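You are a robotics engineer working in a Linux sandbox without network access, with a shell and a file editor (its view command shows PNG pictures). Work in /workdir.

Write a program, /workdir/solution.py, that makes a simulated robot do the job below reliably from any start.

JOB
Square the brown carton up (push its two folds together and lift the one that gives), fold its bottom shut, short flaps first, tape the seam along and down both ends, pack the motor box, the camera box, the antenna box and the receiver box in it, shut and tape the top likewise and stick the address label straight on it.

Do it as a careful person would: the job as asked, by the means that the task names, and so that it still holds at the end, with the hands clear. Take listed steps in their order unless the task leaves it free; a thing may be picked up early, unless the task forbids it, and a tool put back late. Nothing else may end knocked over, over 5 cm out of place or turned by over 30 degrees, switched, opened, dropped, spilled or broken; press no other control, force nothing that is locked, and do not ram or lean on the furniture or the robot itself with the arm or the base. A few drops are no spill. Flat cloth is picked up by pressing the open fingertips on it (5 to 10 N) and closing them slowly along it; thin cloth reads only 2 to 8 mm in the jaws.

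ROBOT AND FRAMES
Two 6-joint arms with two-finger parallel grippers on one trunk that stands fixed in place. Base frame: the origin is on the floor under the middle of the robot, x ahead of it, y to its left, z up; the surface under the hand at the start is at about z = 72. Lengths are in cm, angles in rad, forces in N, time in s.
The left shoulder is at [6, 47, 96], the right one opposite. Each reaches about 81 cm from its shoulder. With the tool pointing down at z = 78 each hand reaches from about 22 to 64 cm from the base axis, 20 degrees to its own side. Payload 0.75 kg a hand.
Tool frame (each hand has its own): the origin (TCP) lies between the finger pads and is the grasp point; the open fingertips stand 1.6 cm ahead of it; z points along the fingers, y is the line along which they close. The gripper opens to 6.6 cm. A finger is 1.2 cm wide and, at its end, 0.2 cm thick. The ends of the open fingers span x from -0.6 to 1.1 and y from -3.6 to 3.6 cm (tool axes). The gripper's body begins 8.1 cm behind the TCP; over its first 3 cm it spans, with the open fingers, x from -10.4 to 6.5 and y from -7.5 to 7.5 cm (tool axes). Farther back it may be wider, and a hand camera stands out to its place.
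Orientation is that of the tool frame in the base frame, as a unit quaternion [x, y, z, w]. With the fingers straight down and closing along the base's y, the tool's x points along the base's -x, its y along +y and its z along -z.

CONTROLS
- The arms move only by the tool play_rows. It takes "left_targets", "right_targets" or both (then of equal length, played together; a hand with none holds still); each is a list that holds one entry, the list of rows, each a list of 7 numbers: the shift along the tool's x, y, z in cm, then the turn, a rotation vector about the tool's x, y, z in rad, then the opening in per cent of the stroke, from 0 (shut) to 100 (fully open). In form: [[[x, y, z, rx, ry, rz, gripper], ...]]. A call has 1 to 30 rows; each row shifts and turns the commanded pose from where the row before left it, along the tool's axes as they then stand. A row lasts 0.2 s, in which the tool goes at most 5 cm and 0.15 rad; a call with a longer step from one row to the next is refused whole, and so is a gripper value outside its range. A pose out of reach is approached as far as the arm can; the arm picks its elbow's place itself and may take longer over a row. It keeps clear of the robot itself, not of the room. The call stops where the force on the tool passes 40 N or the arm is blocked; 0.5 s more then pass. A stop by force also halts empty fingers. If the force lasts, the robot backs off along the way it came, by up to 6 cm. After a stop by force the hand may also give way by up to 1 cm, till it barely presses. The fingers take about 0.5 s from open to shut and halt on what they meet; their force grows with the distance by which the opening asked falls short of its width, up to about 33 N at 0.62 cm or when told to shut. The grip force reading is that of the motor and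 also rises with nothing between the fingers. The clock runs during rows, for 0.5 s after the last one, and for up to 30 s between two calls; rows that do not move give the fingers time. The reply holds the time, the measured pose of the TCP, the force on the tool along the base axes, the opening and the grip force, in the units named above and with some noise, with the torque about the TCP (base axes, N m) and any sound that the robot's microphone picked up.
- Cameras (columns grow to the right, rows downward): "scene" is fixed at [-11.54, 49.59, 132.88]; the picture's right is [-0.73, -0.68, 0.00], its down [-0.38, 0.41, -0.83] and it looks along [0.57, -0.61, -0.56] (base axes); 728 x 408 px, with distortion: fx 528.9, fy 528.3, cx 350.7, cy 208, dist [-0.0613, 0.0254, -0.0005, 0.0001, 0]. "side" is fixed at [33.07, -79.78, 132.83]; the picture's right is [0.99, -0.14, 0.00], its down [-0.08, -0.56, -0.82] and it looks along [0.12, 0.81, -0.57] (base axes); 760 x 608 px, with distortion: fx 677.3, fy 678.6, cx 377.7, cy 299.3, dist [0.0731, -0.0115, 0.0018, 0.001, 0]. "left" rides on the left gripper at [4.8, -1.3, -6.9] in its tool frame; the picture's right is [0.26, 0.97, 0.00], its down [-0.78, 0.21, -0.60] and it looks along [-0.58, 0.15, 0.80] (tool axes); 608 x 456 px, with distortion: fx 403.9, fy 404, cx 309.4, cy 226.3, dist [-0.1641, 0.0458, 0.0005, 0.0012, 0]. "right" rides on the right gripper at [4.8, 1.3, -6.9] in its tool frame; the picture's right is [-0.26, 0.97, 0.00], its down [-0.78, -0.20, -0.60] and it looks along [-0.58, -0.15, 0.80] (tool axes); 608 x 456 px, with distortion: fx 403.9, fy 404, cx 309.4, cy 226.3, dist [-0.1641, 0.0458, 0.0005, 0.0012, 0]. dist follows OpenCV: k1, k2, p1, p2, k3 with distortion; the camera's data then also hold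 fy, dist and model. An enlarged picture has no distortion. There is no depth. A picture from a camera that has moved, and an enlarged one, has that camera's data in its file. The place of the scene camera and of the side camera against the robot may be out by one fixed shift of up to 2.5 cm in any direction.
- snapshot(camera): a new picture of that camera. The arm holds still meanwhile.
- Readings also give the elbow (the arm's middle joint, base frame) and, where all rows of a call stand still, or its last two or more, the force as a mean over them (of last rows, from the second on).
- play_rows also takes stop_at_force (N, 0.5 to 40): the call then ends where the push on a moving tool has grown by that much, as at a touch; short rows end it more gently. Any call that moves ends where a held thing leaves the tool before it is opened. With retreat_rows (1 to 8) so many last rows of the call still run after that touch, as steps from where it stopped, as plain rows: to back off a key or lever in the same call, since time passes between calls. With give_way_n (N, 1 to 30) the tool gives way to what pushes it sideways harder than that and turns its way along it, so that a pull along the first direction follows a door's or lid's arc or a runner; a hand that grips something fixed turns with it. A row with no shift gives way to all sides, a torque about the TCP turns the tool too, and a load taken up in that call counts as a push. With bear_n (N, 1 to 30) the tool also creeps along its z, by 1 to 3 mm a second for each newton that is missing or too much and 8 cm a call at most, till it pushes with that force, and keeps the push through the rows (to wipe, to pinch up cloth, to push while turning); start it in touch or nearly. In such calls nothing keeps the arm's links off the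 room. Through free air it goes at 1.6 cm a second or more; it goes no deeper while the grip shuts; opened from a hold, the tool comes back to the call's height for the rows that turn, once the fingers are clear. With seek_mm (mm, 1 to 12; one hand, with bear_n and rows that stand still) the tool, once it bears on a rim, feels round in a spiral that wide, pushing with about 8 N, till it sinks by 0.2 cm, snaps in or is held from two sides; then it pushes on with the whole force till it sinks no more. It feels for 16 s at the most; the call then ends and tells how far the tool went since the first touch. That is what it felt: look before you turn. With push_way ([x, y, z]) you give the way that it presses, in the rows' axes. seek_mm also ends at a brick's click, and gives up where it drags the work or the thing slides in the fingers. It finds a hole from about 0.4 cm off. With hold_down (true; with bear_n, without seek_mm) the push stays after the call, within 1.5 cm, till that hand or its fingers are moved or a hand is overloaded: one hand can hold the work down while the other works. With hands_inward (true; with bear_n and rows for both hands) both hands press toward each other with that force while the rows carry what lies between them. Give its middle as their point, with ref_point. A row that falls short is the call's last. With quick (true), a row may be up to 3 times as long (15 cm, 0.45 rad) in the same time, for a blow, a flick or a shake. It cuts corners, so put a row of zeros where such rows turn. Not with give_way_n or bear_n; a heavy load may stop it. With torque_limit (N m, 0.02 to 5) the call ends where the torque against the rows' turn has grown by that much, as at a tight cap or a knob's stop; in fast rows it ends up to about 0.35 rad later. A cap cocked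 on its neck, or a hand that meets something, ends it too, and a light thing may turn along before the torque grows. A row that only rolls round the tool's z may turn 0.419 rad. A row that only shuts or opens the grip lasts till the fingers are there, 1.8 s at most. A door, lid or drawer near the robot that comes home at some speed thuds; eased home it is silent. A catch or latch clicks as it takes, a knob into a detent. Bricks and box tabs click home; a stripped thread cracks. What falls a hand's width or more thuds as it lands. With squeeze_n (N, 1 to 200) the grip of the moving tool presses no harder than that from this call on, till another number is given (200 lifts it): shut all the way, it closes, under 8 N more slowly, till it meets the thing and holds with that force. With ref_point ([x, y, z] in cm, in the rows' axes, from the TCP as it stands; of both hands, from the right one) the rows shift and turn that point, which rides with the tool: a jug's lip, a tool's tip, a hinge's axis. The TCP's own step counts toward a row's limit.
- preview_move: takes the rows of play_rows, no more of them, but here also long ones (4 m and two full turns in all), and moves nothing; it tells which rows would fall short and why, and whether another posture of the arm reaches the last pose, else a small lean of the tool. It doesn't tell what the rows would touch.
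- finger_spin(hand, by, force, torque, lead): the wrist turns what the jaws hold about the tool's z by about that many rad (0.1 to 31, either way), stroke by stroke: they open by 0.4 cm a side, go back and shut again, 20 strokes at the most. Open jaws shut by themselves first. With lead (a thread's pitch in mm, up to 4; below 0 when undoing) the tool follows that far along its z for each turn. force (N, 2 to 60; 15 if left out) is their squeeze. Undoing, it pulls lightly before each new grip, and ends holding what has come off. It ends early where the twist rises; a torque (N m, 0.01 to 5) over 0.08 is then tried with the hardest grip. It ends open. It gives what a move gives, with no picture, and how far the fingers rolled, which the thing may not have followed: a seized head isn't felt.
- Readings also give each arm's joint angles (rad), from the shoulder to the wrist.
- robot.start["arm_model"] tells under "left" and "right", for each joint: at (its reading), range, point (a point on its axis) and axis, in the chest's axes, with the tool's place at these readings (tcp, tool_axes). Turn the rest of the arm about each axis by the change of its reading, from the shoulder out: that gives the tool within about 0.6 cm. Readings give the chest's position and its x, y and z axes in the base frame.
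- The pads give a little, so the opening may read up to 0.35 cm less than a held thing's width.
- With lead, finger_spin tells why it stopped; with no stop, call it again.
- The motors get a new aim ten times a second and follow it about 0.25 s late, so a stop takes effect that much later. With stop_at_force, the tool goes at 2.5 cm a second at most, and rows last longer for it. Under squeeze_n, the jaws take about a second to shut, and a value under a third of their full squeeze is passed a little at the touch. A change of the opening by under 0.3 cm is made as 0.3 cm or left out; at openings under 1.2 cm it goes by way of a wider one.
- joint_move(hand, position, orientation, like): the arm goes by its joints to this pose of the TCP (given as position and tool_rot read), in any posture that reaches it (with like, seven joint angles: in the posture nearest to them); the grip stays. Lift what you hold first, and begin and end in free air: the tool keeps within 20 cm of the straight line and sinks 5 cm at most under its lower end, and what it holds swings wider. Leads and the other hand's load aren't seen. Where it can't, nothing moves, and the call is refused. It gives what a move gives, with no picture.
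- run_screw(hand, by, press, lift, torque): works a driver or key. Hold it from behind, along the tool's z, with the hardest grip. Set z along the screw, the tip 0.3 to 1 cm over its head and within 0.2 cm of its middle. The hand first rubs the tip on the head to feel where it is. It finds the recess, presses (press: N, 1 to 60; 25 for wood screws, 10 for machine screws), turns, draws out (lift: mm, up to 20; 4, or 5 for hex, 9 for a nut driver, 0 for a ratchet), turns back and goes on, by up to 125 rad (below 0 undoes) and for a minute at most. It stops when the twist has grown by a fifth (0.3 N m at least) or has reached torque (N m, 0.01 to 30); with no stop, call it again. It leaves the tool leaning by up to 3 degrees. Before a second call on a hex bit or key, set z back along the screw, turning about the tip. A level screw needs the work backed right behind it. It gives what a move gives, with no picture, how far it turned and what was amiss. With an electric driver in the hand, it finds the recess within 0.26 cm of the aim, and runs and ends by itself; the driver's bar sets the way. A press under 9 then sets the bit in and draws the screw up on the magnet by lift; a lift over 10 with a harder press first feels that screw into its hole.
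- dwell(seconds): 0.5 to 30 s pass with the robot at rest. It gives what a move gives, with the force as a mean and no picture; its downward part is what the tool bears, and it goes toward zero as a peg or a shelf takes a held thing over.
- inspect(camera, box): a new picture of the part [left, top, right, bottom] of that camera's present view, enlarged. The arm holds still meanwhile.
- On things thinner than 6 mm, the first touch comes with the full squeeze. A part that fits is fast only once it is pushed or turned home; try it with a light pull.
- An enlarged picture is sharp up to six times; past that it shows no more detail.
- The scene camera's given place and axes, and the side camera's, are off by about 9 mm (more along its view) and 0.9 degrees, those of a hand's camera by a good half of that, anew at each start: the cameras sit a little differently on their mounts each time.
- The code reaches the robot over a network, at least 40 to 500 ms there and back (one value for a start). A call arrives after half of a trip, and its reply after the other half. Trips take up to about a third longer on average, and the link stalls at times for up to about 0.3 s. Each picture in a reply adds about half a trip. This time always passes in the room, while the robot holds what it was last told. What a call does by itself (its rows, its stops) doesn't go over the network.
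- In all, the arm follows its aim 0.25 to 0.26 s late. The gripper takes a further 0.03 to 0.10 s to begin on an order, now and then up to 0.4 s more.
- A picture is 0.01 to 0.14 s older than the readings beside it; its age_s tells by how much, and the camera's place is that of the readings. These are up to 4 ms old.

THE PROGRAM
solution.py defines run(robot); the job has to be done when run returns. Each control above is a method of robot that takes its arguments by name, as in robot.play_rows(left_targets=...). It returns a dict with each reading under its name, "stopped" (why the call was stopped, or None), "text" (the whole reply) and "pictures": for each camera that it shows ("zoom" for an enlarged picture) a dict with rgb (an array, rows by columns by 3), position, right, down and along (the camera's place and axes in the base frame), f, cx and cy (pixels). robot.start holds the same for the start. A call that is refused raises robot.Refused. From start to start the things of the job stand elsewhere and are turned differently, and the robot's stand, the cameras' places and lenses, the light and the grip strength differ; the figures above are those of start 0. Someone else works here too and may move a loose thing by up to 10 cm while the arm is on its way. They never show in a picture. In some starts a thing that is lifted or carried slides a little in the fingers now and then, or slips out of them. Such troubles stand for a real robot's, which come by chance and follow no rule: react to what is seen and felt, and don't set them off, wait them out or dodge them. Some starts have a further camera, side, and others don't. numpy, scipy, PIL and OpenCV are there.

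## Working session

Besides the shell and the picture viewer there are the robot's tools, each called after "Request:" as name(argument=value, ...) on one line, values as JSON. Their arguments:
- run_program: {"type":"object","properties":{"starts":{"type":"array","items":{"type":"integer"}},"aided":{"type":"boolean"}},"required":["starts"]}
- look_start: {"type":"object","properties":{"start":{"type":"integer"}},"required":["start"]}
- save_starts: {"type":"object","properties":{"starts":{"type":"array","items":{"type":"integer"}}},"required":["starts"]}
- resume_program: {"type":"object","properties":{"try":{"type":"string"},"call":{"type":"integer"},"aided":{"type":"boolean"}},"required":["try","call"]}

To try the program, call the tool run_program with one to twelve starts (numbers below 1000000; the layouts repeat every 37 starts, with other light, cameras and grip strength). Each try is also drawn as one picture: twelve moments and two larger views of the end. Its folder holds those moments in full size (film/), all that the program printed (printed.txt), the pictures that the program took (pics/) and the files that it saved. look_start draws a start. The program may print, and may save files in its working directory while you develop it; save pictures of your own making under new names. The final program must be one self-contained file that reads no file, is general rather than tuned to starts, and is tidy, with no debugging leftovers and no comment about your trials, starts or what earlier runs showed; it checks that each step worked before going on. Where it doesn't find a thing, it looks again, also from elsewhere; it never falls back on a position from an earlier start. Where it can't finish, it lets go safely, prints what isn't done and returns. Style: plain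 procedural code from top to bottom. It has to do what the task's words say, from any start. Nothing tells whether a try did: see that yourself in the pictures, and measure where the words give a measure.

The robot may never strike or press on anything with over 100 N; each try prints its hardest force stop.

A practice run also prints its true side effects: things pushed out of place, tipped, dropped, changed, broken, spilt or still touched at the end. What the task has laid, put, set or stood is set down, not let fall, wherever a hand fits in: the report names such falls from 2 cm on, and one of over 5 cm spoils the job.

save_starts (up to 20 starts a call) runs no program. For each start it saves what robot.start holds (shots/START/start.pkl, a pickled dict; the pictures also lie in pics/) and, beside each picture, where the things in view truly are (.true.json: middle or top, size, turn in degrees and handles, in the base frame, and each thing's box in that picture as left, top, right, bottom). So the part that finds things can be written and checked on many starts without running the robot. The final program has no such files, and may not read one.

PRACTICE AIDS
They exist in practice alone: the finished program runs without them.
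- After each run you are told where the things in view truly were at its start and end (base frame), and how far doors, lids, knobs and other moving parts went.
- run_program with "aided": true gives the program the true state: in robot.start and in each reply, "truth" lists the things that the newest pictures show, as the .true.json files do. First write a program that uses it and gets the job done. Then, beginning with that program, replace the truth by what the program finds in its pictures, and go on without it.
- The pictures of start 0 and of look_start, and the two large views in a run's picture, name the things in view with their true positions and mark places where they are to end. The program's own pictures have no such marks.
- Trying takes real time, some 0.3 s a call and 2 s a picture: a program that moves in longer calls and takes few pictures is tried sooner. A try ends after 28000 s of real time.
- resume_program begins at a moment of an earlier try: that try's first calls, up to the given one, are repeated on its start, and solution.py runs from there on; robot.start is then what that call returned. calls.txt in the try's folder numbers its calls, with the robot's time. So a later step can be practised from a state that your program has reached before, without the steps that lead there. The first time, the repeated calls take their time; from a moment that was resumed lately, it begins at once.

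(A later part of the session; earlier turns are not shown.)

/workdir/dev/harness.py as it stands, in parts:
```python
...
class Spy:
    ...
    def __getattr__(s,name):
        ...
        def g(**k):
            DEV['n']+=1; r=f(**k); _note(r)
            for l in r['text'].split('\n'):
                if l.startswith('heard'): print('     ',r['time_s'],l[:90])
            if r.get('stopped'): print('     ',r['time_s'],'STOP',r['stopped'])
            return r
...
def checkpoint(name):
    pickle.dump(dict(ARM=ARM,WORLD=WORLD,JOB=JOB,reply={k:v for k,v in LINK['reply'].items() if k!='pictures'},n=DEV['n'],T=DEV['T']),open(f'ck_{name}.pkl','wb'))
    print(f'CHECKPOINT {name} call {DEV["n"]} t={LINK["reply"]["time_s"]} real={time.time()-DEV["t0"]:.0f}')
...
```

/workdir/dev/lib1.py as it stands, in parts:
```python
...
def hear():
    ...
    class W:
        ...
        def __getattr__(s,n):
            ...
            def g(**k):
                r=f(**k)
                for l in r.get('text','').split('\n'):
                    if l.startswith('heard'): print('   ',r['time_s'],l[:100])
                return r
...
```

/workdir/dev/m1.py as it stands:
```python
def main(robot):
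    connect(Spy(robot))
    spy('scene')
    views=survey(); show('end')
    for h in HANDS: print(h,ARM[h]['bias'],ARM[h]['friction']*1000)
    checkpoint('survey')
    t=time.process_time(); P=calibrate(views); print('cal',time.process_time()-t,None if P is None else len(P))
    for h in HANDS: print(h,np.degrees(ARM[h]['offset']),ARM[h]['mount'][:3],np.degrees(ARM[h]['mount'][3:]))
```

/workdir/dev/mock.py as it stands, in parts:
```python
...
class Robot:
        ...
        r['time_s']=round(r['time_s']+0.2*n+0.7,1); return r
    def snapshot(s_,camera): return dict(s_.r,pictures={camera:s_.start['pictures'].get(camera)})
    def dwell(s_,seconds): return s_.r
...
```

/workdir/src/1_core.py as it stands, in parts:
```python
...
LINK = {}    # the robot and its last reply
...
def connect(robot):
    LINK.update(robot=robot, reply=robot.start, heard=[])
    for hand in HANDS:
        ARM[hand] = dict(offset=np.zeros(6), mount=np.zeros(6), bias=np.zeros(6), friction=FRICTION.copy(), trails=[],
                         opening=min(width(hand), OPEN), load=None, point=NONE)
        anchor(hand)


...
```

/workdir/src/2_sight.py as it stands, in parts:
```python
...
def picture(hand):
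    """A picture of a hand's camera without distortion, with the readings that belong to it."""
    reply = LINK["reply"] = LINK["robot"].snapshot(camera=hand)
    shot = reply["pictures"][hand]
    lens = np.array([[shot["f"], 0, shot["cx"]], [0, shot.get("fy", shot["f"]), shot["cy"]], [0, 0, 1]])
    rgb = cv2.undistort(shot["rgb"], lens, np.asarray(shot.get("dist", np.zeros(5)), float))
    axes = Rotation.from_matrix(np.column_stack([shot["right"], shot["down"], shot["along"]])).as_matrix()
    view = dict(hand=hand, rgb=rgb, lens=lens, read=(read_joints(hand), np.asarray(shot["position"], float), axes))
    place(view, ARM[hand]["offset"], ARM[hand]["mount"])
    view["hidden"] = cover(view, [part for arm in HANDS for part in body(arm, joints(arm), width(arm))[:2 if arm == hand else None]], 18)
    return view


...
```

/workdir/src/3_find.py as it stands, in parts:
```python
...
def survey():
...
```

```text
END t 0.0 calls 1 real 1

start 8: the program ran to its end; ended at 0 s after 1 calls; force stops 0; side effects: none; picture: runs/051_start8/film.png
truly, at the start (base frame, cm): brown carton middle [47.7, -22.1, 72.2], turned -74.0 degrees; motor box middle [38.9, 16.5, 74.0], turned -135.0 degrees; brown carton inside top [43.4, -23.3, 79.8], turned -74.0 degrees; camera box middle [31.6, 5.7, 73.8], turned 177.0 degrees; antenna box middle [41.6, 6.0, 73.4], turned 28.0 degrees; receiver box middle [39.6, -3.4, 73.2], turned 149.0 degrees; address label middle [61.7, 8.8, 79.5], turned -66.0 degrees; brown carton left bottom flap middle [38.5, -21.0, 72.8], turned to 0.0 degrees (shut 90.0, open 0.0); brown carton front bottom flap middle [39.1, -24.5, 72.2], turned to 0.0 degrees (shut 90.0, open 0.0); brown carton left wall middle [46.7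, -18.7, 72.8], turned to 2.0 degrees (shut 90.0, open 0.0); brown carton back bottom flap middle [43.3, -38.9, 73.1], turned to 0.0 degrees (shut 90.0, open 0.0); brown carton left top flap middle [54.8, -16.3, 72.8], turned to 0.0 degrees (shut 90.0, open 0.0); brown carton front top flap middle [56.2, -19.6, 72.2], turned to 0.0 degrees (shut 90.0, open 0.0); brown carton back wall middle [51.8, -36.5, 73.1], turned to 178.0 degrees (shut 90.0, open 0.0); brown carton right bottom flap middle [44.7, -42.2, 72.4], turned to -0.0 degrees (shut 90.0, open 0.0); brown carton right wall middle [52.8, -39.8, 72.4], turned to 2.0 degrees (shut 90.0, open 0.0)
truly, at the end (base frame, cm): brown carton middle [47.7, -22.1, 72.2], turned -74.0 degrees; motor box middle [38.9, 16.5, 74.0], turned -135.0 degrees; brown carton inside top [43.4, -23.3, 79.8], turned -74.0 degrees; camera box middle [31.6, 5.7, 73.8], turned 177.0 degrees; antenna box middle [41.6, 6.0, 73.4], turned 28.0 degrees; receiver box middle [39.6, -3.4, 73.2], turned 149.0 degrees; address label middle [61.7, 8.8, 79.5], turned -66.0 degrees; brown carton left bottom flap middle [38.5, -21.0, 72.8], turned to 0.0 degrees (shut 90.0, open 0.0); brown carton front bottom flap middle [39.1, -24.5, 72.2], turned to 0.0 degrees (shut 90.0, open 0.0); brown carton left wall middle [46.7, -18.7, 72.8], turned to 2.0 degrees (shut 90.0, open 0.0); brown carton back bottom flap middle [43.3, -38.9, 73.1], turned to 0.0 degrees (shut 90.0, open 0.0); brown carton left top flap middle [54.8, -16.3, 72.8], turned to 0.0 degrees (shut 90.0, open 0.0); brown carton front top flap middle [56.2, -19.6, 72.2], turned to 0.0 degrees (shut 90.0, open 0.0); brown carton back wall middle [51.8, -36.5, 73.1], turned to 178.0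 degrees (shut 90.0, open 0.0); brown carton right bottom flap middle [44.7, -42.2, 72.4], turned to -0.0 degrees (shut 90.0, open 0.0); brown carton right wall middle [52.8, -39.8, 72.4], turned to 2.0 degrees (shut 90.0, open 0.0)
truly, parts that move: brown carton left bottom flap turns from 90 (shut) to 0 (open) degrees: 0 at the start, 0 to 0 on the way, 0 at the end; brown carton front bottom flap turns from 90 (shut) to 0 (open) degrees: 0 at the start, 0 to 0 on the way, 0 at the end; brown carton left wall turns from 90 (shut) to 0 (open) degrees: 2 at the start, 2 to 2 on the way, 2 at the end; brown carton back bottom flap turns from 90 (shut) to 0 (open) degrees: 0 at the start, 0 to 0 on the way, 0 at the end; brown carton left top flap turns from 90 (shut) to 0 (open) degrees: 0 at the start, 0 to 0 on the way, 0 at the end; brown carton front top flap turns from 90 (shut) to 0 (open) degrees: 0 at the start, 0 to 0 on the way, 0 at the end; brown carton back wall turns from 90 (shut) to 0 (open) degrees: 178 at the start, 178 to 178 on the way, 178 at the end; brown carton right bottom flap turns from 90 (shut) to 0 (open) degrees: -0 at the start, -0 to -0 on the way, -0 at the end
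Traceback (most recent call last):
  File "solution.py", line 669, in run
    try: main(robot)
         ~~~~^^^^^^^
  File "solution.py", line 674, in main
    spy('scene')
    ~~~^^^^^^^^^
  File "solution.py", line 663, in spy
    LINK['robot'].snapshot(camera=cam)
    ~~~~~~~~~~~~~~~~~~~~~~^^^^^^^^^^^^
  File "solution.py", line 638, in g
    DEV['n']+=1; r=f(**k); _note(r)
                           ~~~~~^^^
  File "solution.py", line 632, in _note
    for n,t in DEV['fresh'].items(): DEV['T'][n]=dict(t,at=r['time_s'])
                                                           ~^^^^^^^^^^
KeyError: 'time_s'
END t 0.0 calls 1 real 1

start 9: the program ran to its end; ended at 0 s after 1 calls; force stops 0; side effects: none; picture: runs/051_start9/film.png
truly, at the start (base frame, cm): brown carton middle [34.1, -11.4, 72.2], turned -73.0 degrees; motor box middle [30.7, 24.1, 74.0], turned 43.0 degrees; brown carton inside top [29.8, -12.7, 79.8], turned -73.0 degrees; camera box middle [50.5, 6.1, 73.8], turned -89.0 degrees; antenna box middle [29.5, 13.4, 73.4], turned -95.0 degrees; receiver box middle [37.3, 12.8, 73.2], turned -108.0 degrees; address label middle [56.6, 19.2, 79.5], turned -91.0 degrees; brown carton front top flap middle [42.6, -8.9, 72.2], turned to 0.0 degrees (shut 90.0, open 0.0); brown carton left wall middle [33.1, -8.0, 72.8], turned to 2.0 degrees (shut 90.0, open 0.0); brown carton left top flap middle [41.3, -5.6, 72.8], turned to 0.0 degrees (shut 90.0, open 0.0); brown carton back wall middle [38.4, -25.8, 73.1], turned to 178.0 degrees (shut 90.0, open 0.0); brown carton back top flap middle [46.9, -23.2, 73.1], turned to 0.0 degrees (shut 90.0, open 0.0); brown carton front bottom flap middle [25.6, -13.9, 72.2],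 turned to 0.0 degrees (shut 90.0, open 0.0); brown carton right wall middle [39.4, -29.1, 72.4], turned to 2.0 degrees (shut 90.0, open 0.0); brown carton left bottom flap middle [25.0, -10.4, 72.8], turned to 0.0 degrees (shut 90.0, open 0.0); brown carton right top flap middle [47.5, -26.7, 72.4], turned to -0.0 degrees (shut 90.0, open 0.0)
truly, at the end (base frame, cm): brown carton middle [34.1, -11.4, 72.2], turned -73.0 degrees; motor box middle [30.7, 24.1, 74.0], turned 43.0 degrees; brown carton inside top [29.8, -12.7, 79.8], turned -73.0 degrees; camera box middle [50.5, 6.1, 73.8], turned -89.0 degrees; antenna box middle [29.5, 13.4, 73.4], turned -95.0 degrees; receiver box middle [37.3, 12.8, 73.2], turned -108.0 degrees; address label middle [56.6, 19.2, 79.5], turned -91.0 degrees; brown carton front top flap middle [42.6, -8.9, 72.2], turned to 0.0 degrees (shut 90.0, open 0.0); brown carton left wall middle [33.1, -8.0, 72.8], turned to 2.0 degrees (shut 90.0, open 0.0); brown carton left top flap middle [41.3, -5.6, 72.8], turned to 0.0 degrees (shut 90.0, open 0.0); brown carton back wall middle [38.4, -25.8, 73.1], turned to 178.0 degrees (shut 90.0, open 0.0); brown carton back top flap middle [46.9, -23.2, 73.1], turned to 0.0 degrees (shut 90.0, open 0.0); brown carton front bottom flap middle [25.6, -13.9, 72.2], turned to 0.0 degrees (shut 90.0, open 0.0); brown carton right wall middle [39.4, -29.1, 72.4], turned to 2.0 degrees (shut 90.0, open 0.0); brown carton left bottom flap middle [25.0, -10.4, 72.8], turned to 0.0 degrees (shut 90.0, open 0.0); brown carton right top flap middle [47.5, -26.7, 72.4], turned to -0.0 degrees (shut 90.0, open 0.0)
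truly, parts that move: brown carton front top flap turns from 90 (shut) to 0 (open) degrees: 0 at the start, 0 to 0 on the way, 0 at the end; brown carton left wall turns from 90 (shut) to 0 (open) degrees: 2 at the start, 2 to 2 on the way, 2 at the end; brown carton left top flap turns from 90 (shut) to 0 (open) degrees: 0 at the start, 0 to 0 on the way, 0 at the end; brown carton back wall turns from 90 (shut) to 0 (open) degrees: 178 at the start, 178 to 178 on the way, 178 at the end; brown carton back top flap turns from 90 (shut) to 0 (open) degrees: 0 at the start, 0 to 0 on the way, 0 at the end; brown carton front bottom flap turns from 90 (shut) to 0 (open) degrees: 0 at the start, 0 to 0 on the way, 0 at the end; brown carton right wall turns from 90 (shut) to 0 (open) degrees: 2 at the start, 2 to 2 on the way, 2 at the end; brown carton left bottom flap turns from 90 (shut) to 0 (open) degrees: 0 at the start, 0 to 0 on the way, 0 at the end
Traceback (most recent call last):
  File "solution.py", line 669, in run
    try: main(robot)
         ~~~~^^^^^^^
  File "solution.py", line 674, in main
    spy('scene')
    ~~~^^^^^^^^^
  File "solution.py", line 663, in spy
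    LINK['robot'].snapshot(camera=cam)
    ~~~~~~~~~~~~~~~~~~~~~~^^^^^^^^^^^^
  File "solution.py", line 638, in g
    DEV['n']+=1; r=f(**k); _note(r)
                           ~~~~~^^^
  File "solution.py", line 632, in _note
    for n,t in DEV['fresh'].items(): DEV['T'][n]=dict(t,at=r['time_s'])
                                                           ~^^^^^^^^^^
KeyError: 'time_s'
END t 0.0 calls 1 real 1

start 10: the program ran to its end; ended at 0 s after 1 calls; force stops 0; side effects: none; picture: runs/051_start10/film.png
truly, at the start (base frame, cm): brown carton middle [41.5, -11.5, 72.2], turned -90.0 degrees; motor box middle [38.3, 17.5, 74.0], turned -150.0 degrees; brown carton inside top [37.0, -11.5, 79.8], turned -90.0 degrees; camera box middle [29.3, 5.0, 73.8], turned 141.0 degrees; antenna box middle [51.8, 4.8, 73.4], turned -86.0 degrees; receiver box middle [39.1, 6.4, 73.2], turned 167.0 degrees; address label middle [51.8, 17.0, 79.5], turned -90.0 degrees; brown carton left bottom flap middle [33.0, -8.0, 72.8], turned to 0.0 degrees (shut 90.0, open 0.0); brown carton front bottom flap middle [32.6, -11.5, 72.2], turned to 0.0 degrees (shut 90.0, open 0.0); brown carton back bottom flap middle [32.6, -26.5, 73.1], turned to 0.0 degrees (shut 90.0, open 0.0); brown carton left wall middle [41.5, -8.0, 72.8], turned to 2.0 degrees (shut 90.0, open 0.0); brown carton back wall middle [41.5, -26.5, 73.1], turned to 178.0 degrees (shut 90.0, open 0.0); brown carton right bottom flap middle [33.0, -30.0, 72.4], turned to -0.0 degrees (shut 90.0, open 0.0); brown carton right wall middle [41.5, -30.0, 72.4], turned to 2.0 degrees (shut 90.0, open 0.0); brown carton left top flap middle [50.0, -8.0, 72.8], turned to 0.0 degrees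 (shut 90.0, open 0.0); label feeder middle [55.6, 17.0, 75.7], turned -90.0 degrees
truly, at the end (base frame, cm): brown carton middle [41.5, -11.5, 72.2], turned -90.0 degrees; motor box middle [38.3, 17.5, 74.0], turned -150.0 degrees; brown carton inside top [37.0, -11.5, 79.8], turned -90.0 degrees; camera box middle [29.3, 5.0, 73.8], turned 141.0 degrees; antenna box middle [51.8, 4.8, 73.4], turned -86.0 degrees; receiver box middle [39.1, 6.4, 73.2], turned 167.0 degrees; address label middle [51.8, 17.0, 79.5], turned -90.0 degrees; brown carton left bottom flap middle [33.0, -8.0, 72.8], turned to 0.0 degrees (shut 90.0, open 0.0); brown carton front bottom flap middle [32.6, -11.5, 72.2], turned to 0.0 degrees (shut 90.0, open 0.0); brown carton back bottom flap middle [32.6, -26.5, 73.1], turned to 0.0 degrees (shut 90.0, open 0.0); brown carton left wall middle [41.5, -8.0, 72.8], turned to 2.0 degrees (shut 90.0, open 0.0); brown carton back wall middle [41.5, -26.5, 73.1], turned to 178.0 degrees (shut 90.0, open 0.0); brown carton right bottom flap middle [33.0, -30.0, 72.4], turned to -0.0 degrees (shut 90.0, open 0.0); brown carton right wall middle [41.5, -30.0, 72.4], turned to 2.0 degrees (shut 90.0, open 0.0); brown carton left top flap middle [50.0, -8.0, 72.8], turned to 0.0 degrees (shut 90.0, open 0.0); label feeder middle [55.6, 17.0, 75.7], turned -90.0 degrees
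truly, parts that move: brown carton left bottom flap turns from 90 (shut) to 0 (open) degrees: 0 at the start, 0 to 0 on the way, 0 at the end; brown carton front bottom flap turns from 90 (shut) to 0 (open) degrees: 0 at the start, 0 to 0 on the way, 0 at the end; brown carton back bottom flap turns from 90 (shut) to 0 (open) degrees: 0 at the start, 0 to 0 on the way, 0 at the end; brown carton left wall turns from 90 (shut) to 0 (open) degrees: 2 at the start, 2 to 2 on the way, 2 at the end; brown carton back wall turns from 90 (shut) to 0 (open) degrees: 178 at the start, 178 to 178 on the way, 178 at the end; brown carton right bottom flap turns from 90 (shut) to 0 (open) degrees: -0 at the start, -0 to -0 on the way, -0 at the end; brown carton right wall turns from 90 (shut) to 0 (open) degrees: 2 at the start, 2 to 2 on the way, 2 at the end; brown carton left top flap turns from 90 (shut) to 0 (open) degrees: 0 at the start, 0 to 0 on the way, 0 at the end
Traceback (most recent call last):
  File "solution.py", line 669, in run
    try: main(robot)
         ~~~~^^^^^^^
  File "solution.py", line 674, in main
    spy('scene')
    ~~~^^^^^^^^^
  File "solution.py", line 663, in spy
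    LINK['robot'].snapshot(camera=cam)
    ~~~~~~~~~~~~~~~~~~~~~~^^^^^^^^^^^^
  File "solution.py", line 638, in g
    DEV['n']+=1; r=f(**k); _note(r)
                           ~~~~~^^^
  File "solution.py", line 632, in _note
    for n,t in DEV['fresh'].items(): DEV['T'][n]=dict(t,at=r['time_s'])
                                                           ~^^^^^^^^^^
KeyError: 'time_s'
END t 0.0 calls 1 real 1

start 11: the program ran to its end; ended at 0 s after 1 calls; force stops 0; side effects: none; picture: runs/051_start11/film.png
truly, at the start (base frame, cm): brown carton middle [40.4, -14.9, 72.2], turned -78.0 degrees; motor box middle [29.4, 2.7, 74.0], turned 117.0 degrees; brown carton inside top [36.0, -15.8, 79.8], turned -78.0 degrees; camera box middle [43.8, 14.9, 73.8], turned -172.0 degrees; antenna box middle [42.1, 7.1, 73.4], turned 12.0 degrees; receiver box middle [40.8, 0.7, 73.2], turned 2.0 degrees; address label middle [55.0, 7.9, 79.5], turned -91.0 degrees; brown carton back bottom flap middle [34.8, -31.4, 73.1], turned to 0.0 degrees (shut 90.0, open 0.0); brown carton back wall middle [43.5, -29.6, 73.1], turned to 178.0 degrees (shut 90.0, open 0.0); brown carton right bottom flap middle [35.9, -34.8, 72.4], turned to -0.0 degrees (shut 90.0, open 0.0); brown carton front bottom flap middle [31.7, -16.7, 72.2], turned to 0.0 degrees (shut 90.0, open 0.0); brown carton right wall middle [44.2, -33.0, 72.4], turned to 2.0 degrees (shut 90.0, open 0.0); brown carton left bottom flap middle [31.4, -13.2, 72.8], turned to 0.0 degrees (shut 90.0, open 0.0); brown carton left wall middle [39.7, -11.5, 72.8], turned to 2.0 degrees (shut 90.0, open 0.0); brown carton back top flap middle [52.2, -27.7, 73.1], turned to 0.0 degrees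 (shut 90.0, open 0.0); brown carton right top flap middle [52.5, -31.2, 72.4], turned to -0.0 degrees (shut 90.0, open 0.0)
truly, at the end (base frame, cm): brown carton middle [40.4, -14.9, 72.2], turned -78.0 degrees; motor box middle [29.4, 2.7, 74.0], turned 117.0 degrees; brown carton inside top [36.0, -15.8, 79.8], turned -78.0 degrees; camera box middle [43.8, 14.9, 73.8], turned -172.0 degrees; antenna box middle [42.1, 7.1, 73.4], turned 12.0 degrees; receiver box middle [40.8, 0.7, 73.2], turned 2.0 degrees; address label middle [55.0, 7.9, 79.5], turned -91.0 degrees; brown carton back bottom flap middle [34.8, -31.4, 73.1], turned to 0.0 degrees (shut 90.0, open 0.0); brown carton back wall middle [43.5, -29.6, 73.1], turned to 178.0 degrees (shut 90.0, open 0.0); brown carton right bottom flap middle [35.9, -34.8, 72.4], turned to -0.0 degrees (shut 90.0, open 0.0); brown carton front bottom flap middle [31.7, -16.7, 72.2], turned to 0.0 degrees (shut 90.0, open 0.0); brown carton right wall middle [44.2, -33.0, 72.4], turned to 2.0 degrees (shut 90.0, open 0.0); brown carton left bottom flap middle [31.4, -13.2, 72.8], turned to 0.0 degrees (shut 90.0, open 0.0); brown carton left wall middle [39.7, -11.5, 72.8], turned to 2.0 degrees (shut 90.0, open 0.0); brown carton back top flap middle [52.2, -27.7, 73.1], turned to 0.0 degrees (shut 90.0, open 0.0); brown carton right top flap middle [52.5, -31.2, 72.4], turned to -0.0 degrees (shut 90.0, open 0.0)
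truly, parts that move: brown carton back bottom flap turns from 90 (shut) to 0 (open) degrees: 0 at the start, 0 to 0 on the way, 0 at the end; brown carton back wall turns from 90 (shut) to 0 (open) degrees: 178 at the start, 178 to 178 on the way, 178 at the end; brown carton right bottom flap turns from 90 (shut) to 0 (open) degrees: -0 at the start, -0 to -0 on the way, -0 at the end; brown carton front bottom flap turns from 90 (shut) to 0 (open) degrees: 0 at the start, 0 to 0 on the way, 0 at the end; brown carton right wall turns from 90 (shut) to 0 (open) degrees: 2 at the start, 2 to 2 on the way, 2 at the end; brown carton left bottom flap turns from 90 (shut) to 0 (open) degrees: 0 at the start, 0 to 0 on the way, 0 at the end; brown carton left wall turns from 90 (shut) to 0 (open) degrees: 2 at the start, 2 to 2 on the way, 2 at the end; brown carton back top flap turns from 90 (shut) to 0 (open) degrees: 0 at the start, 0 to 0 on the way, 0 at the end
Traceback (most recent call last):
  File "solution.py", line 669, in run
    try: main(robot)
         ~~~~^^^^^^^
  File "solution.py", line 674, in main
    spy('scene')
    ~~~^^^^^^^^^
  File "solution.py", line 663, in spy
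    LINK['robot'].snapshot(camera=cam)
    ~~~~~~~~~~~~~~~~~~~~~~^^^^^^^^^^^^
  File "solution.py", line 638, in g
    DEV['n']+=1; r=f(**k); _note(r)
                           ~~~~~^^^
  File "solution.py", line 632, in _note
    for n,t in DEV['fresh'].items(): DEV['T'][n]=dict(t,at=r['time_s'])
                                                           ~^^^^^^^^^^
KeyError: 'time_s'
END t 0.0 calls 1 real 1
```

```bash
cd /workdir; python3 - <<'E'
import re
s=open('src/2_sight.py').read()
s=s.replace('''    reply = LINK["reply"] = LINK["robot"].snapshot(camera=hand)
    shot = reply["pictures"][hand]
''','''    shot = LINK["robot"].snapshot(camera=hand)["pictures"][hand]
''')
open('src/2_sight.py','w').write(s)
s=open('dev/harness.py').read()
s=s.replace("at=r['time_s'])","at=r.get('time_s',LINK.get('reply',{}).get('time_s',0)))").replace("for l in r['text'].split","for l in r.get('text','').split").replace("print('     ',r['time_s'],l[:90])","print('     ',r.get('time_s'),l[:90])")
open('dev/harness.py','w').write(s)
s=open('dev/mock.py').read()
s=s.replace("return dict(s_.r,pictures={camera","return dict(text='',stopped=None,pictures={camera")
open('dev/mock.py','w').write(s)
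E
rm -rf runs/051_*; dev/mk dev/m1.py; python3 dev/mock.py 18 | tail -2
```

```text
02:37:34
END t 27.6 calls 25 real 5
MOCK OK 8 calls 27.6 s
```

Request:
run_program(starts=[0], aided=true)

```text
start 0: the program ran to its end; ended at 30 s after 25 calls; force stops 0; side effects: none; picture: runs/052_start0/film.png
truly, at the start (base frame, cm): brown carton middle [44.3, -10.8, 72.2], turned -108.0 degrees; motor box middle [37.4, 23.9, 74.0], turned 157.0 degrees; brown carton inside top [40.1, -9.4, 79.8], turned -108.0 degrees; camera box middle [31.3, 6.9, 73.8], turned 117.0 degrees; antenna box middle [46.6, 22.0, 73.4], turned -79.0 degrees; receiver box middle [41.0, 9.2, 73.2], turned 88.0 degrees; address label middle [56.1, 13.2, 79.5], turned -66.0 degrees; label feeder middle [59.6, 14.8, 75.7], turned -66.0 degrees; brown carton left bottom flap middle [37.3, -4.9, 72.8], turned to 0.0 degrees (shut 90.0, open 0.0); brown carton back bottom flap middle [31.3, -22.4, 73.1], turned to 0.0 degrees (shut 90.0, open 0.0); brown carton front bottom flap middle [35.9, -8.1, 72.2], turned to 0.0 degrees (shut 90.0, open 0.0); brown carton back wall middle [39.8, -25.1, 73.1], turned to 178.0 degrees (shut 90.0, open 0.0); brown carton right bottom flap middle [30.6, -25.8, 72.4], turned to -0.0 degrees (shut 90.0, open 0.0); brown carton left wall middle [45.4, -7.5, 72.8], turned to 2.0 degrees (shut 90.0, open 0.0); brown carton right wall middle [38.7, -28.4, 72.4], turned to 2.0 degrees (shut 90.0, open 0.0); brown carton back top flap middle [48.2, -27.8, 73.1], turned to 0.0 degrees (shut 90.0, open 0.0)
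truly, at the end (base frame, cm): brown carton middle [44.3, -10.8, 72.2], turned -108.0 degrees; motor box middle [37.4, 23.9, 74.0], turned 157.0 degrees; brown carton inside top [40.1, -9.4, 79.8], turned -108.0 degrees; camera box middle [31.3, 6.9, 73.8], turned 117.0 degrees; antenna box middle [46.6, 22.0, 73.4], turned -79.0 degrees; receiver box middle [41.0, 9.2, 73.2], turned 88.0 degrees; address label middle [56.1, 13.2, 79.5], turned -66.0 degrees; brown carton left wall middle [45.4, -7.5, 72.8], turned to 2.0 degrees (shut 90.0, open 0.0); brown carton left top flap middle [53.5, -10.1, 72.8], turned to 0.0 degrees (shut 90.0, open 0.0); brown carton front top flap middle [52.8, -13.5, 72.2], turned to 0.0 degrees (shut 90.0, open 0.0); brown carton left bottom flap middle [37.3, -4.9, 72.8], turned to 0.0 degrees (shut 90.0, open 0.0); brown carton front bottom flap middle [35.9, -8.1, 72.2], turned to 0.0 degrees (shut 90.0, open 0.0); brown carton back wall middle [39.8, -25.1, 73.1], turned to 178.0 degrees (shut 90.0, open 0.0); brown carton back top flap middle [48.2, -27.8, 73.1], turned to 0.0 degrees (shut 90.0, open 0.0); brown carton back bottom flap middle [31.3, -22.4, 73.1], turned to 0.0 degrees (shut 90.0, open 0.0); brown carton right wall middle [38.7, -28.4, 72.4], turned to 2.0 degrees (shut 90.0, open 0.0)
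truly, parts that move: brown carton left bottom flap turns from 90 (shut) to 0 (open) degrees: 0 at the start, 0 to 0 on the way, 0 at the end; brown carton back bottom flap turns from 90 (shut) to 0 (open) degrees: 0 at the start, 0 to 0 on the way, 0 at the end; brown carton front bottom flap turns from 90 (shut) to 0 (open) degrees: 0 at the start, 0 to 0 on the way, 0 at the end; brown carton back wall turns from 90 (shut) to 0 (open) degrees: 178 at the start, 178 to 178 on the way, 178 at the end; brown carton right bottom flap turns from 90 (shut) to 0 (open) degrees: -0 at the start, -0 to -0 on the way, -0 at the end; brown carton left wall turns from 90 (shut) to 0 (open) degrees: 2 at the start, 2 to 2 on the way, 2 at the end; brown carton right wall turns from 90 (shut) to 0 (open) degrees: 2 at the start, 2 to 2 on the way, 2 at the end; brown carton back top flap turns from 90 (shut) to 0 (open) degrees: 0 at the start, 0 to 0 on the way, 0 at the end
   end t=29.2 l p=[ 43.2  41.  104.8] p-aim=[ 0.03 -0.07  0.09] lag=[ -3  -3  -2 -10  -5   2] F=[1. 0. 4.] w=6.61
   end t=29.2 r p=[ 47.4 -10.3 101.2] p-aim=[0.1  0.14 0.13] lag=[-1 -2  7  0  2 -6] F=[-16. -12.  -8.] w=6.61
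left [-0. -0.  0. -0. -0. -0.] [1.59 8.36 4.23 2.71 4.1  2.95]
right [ 0.   -0.01 -0.   -0.01 -0.    0.  ] [0.6  8.17 6.94 3.03 5.54 1.2 ]
CHECKPOINT survey call 25 t=29.2 real=24
cal 11.548356228 2372
left [-0.6  -0.18  0.18 -0.51  2.62 -0.94] [ 0.03 -0.05  0.09] [0.12 0.3  0.55]
right [ 0.37 -0.33  0.55  1.42 -1.99 -0.63] [-0.3  -0.35  0.42] [ 0.57 -0.16  0.03]
END t 29.2 calls 25 real 34
```

```bash
cd /workdir; cat > dev/m1.py <<'E'
def main(robot):
    connect(Spy(robot))
    views=survey()
    checkpoint('survey')
E
dev/mk dev/m1.py
```

```text
02:38:46
```

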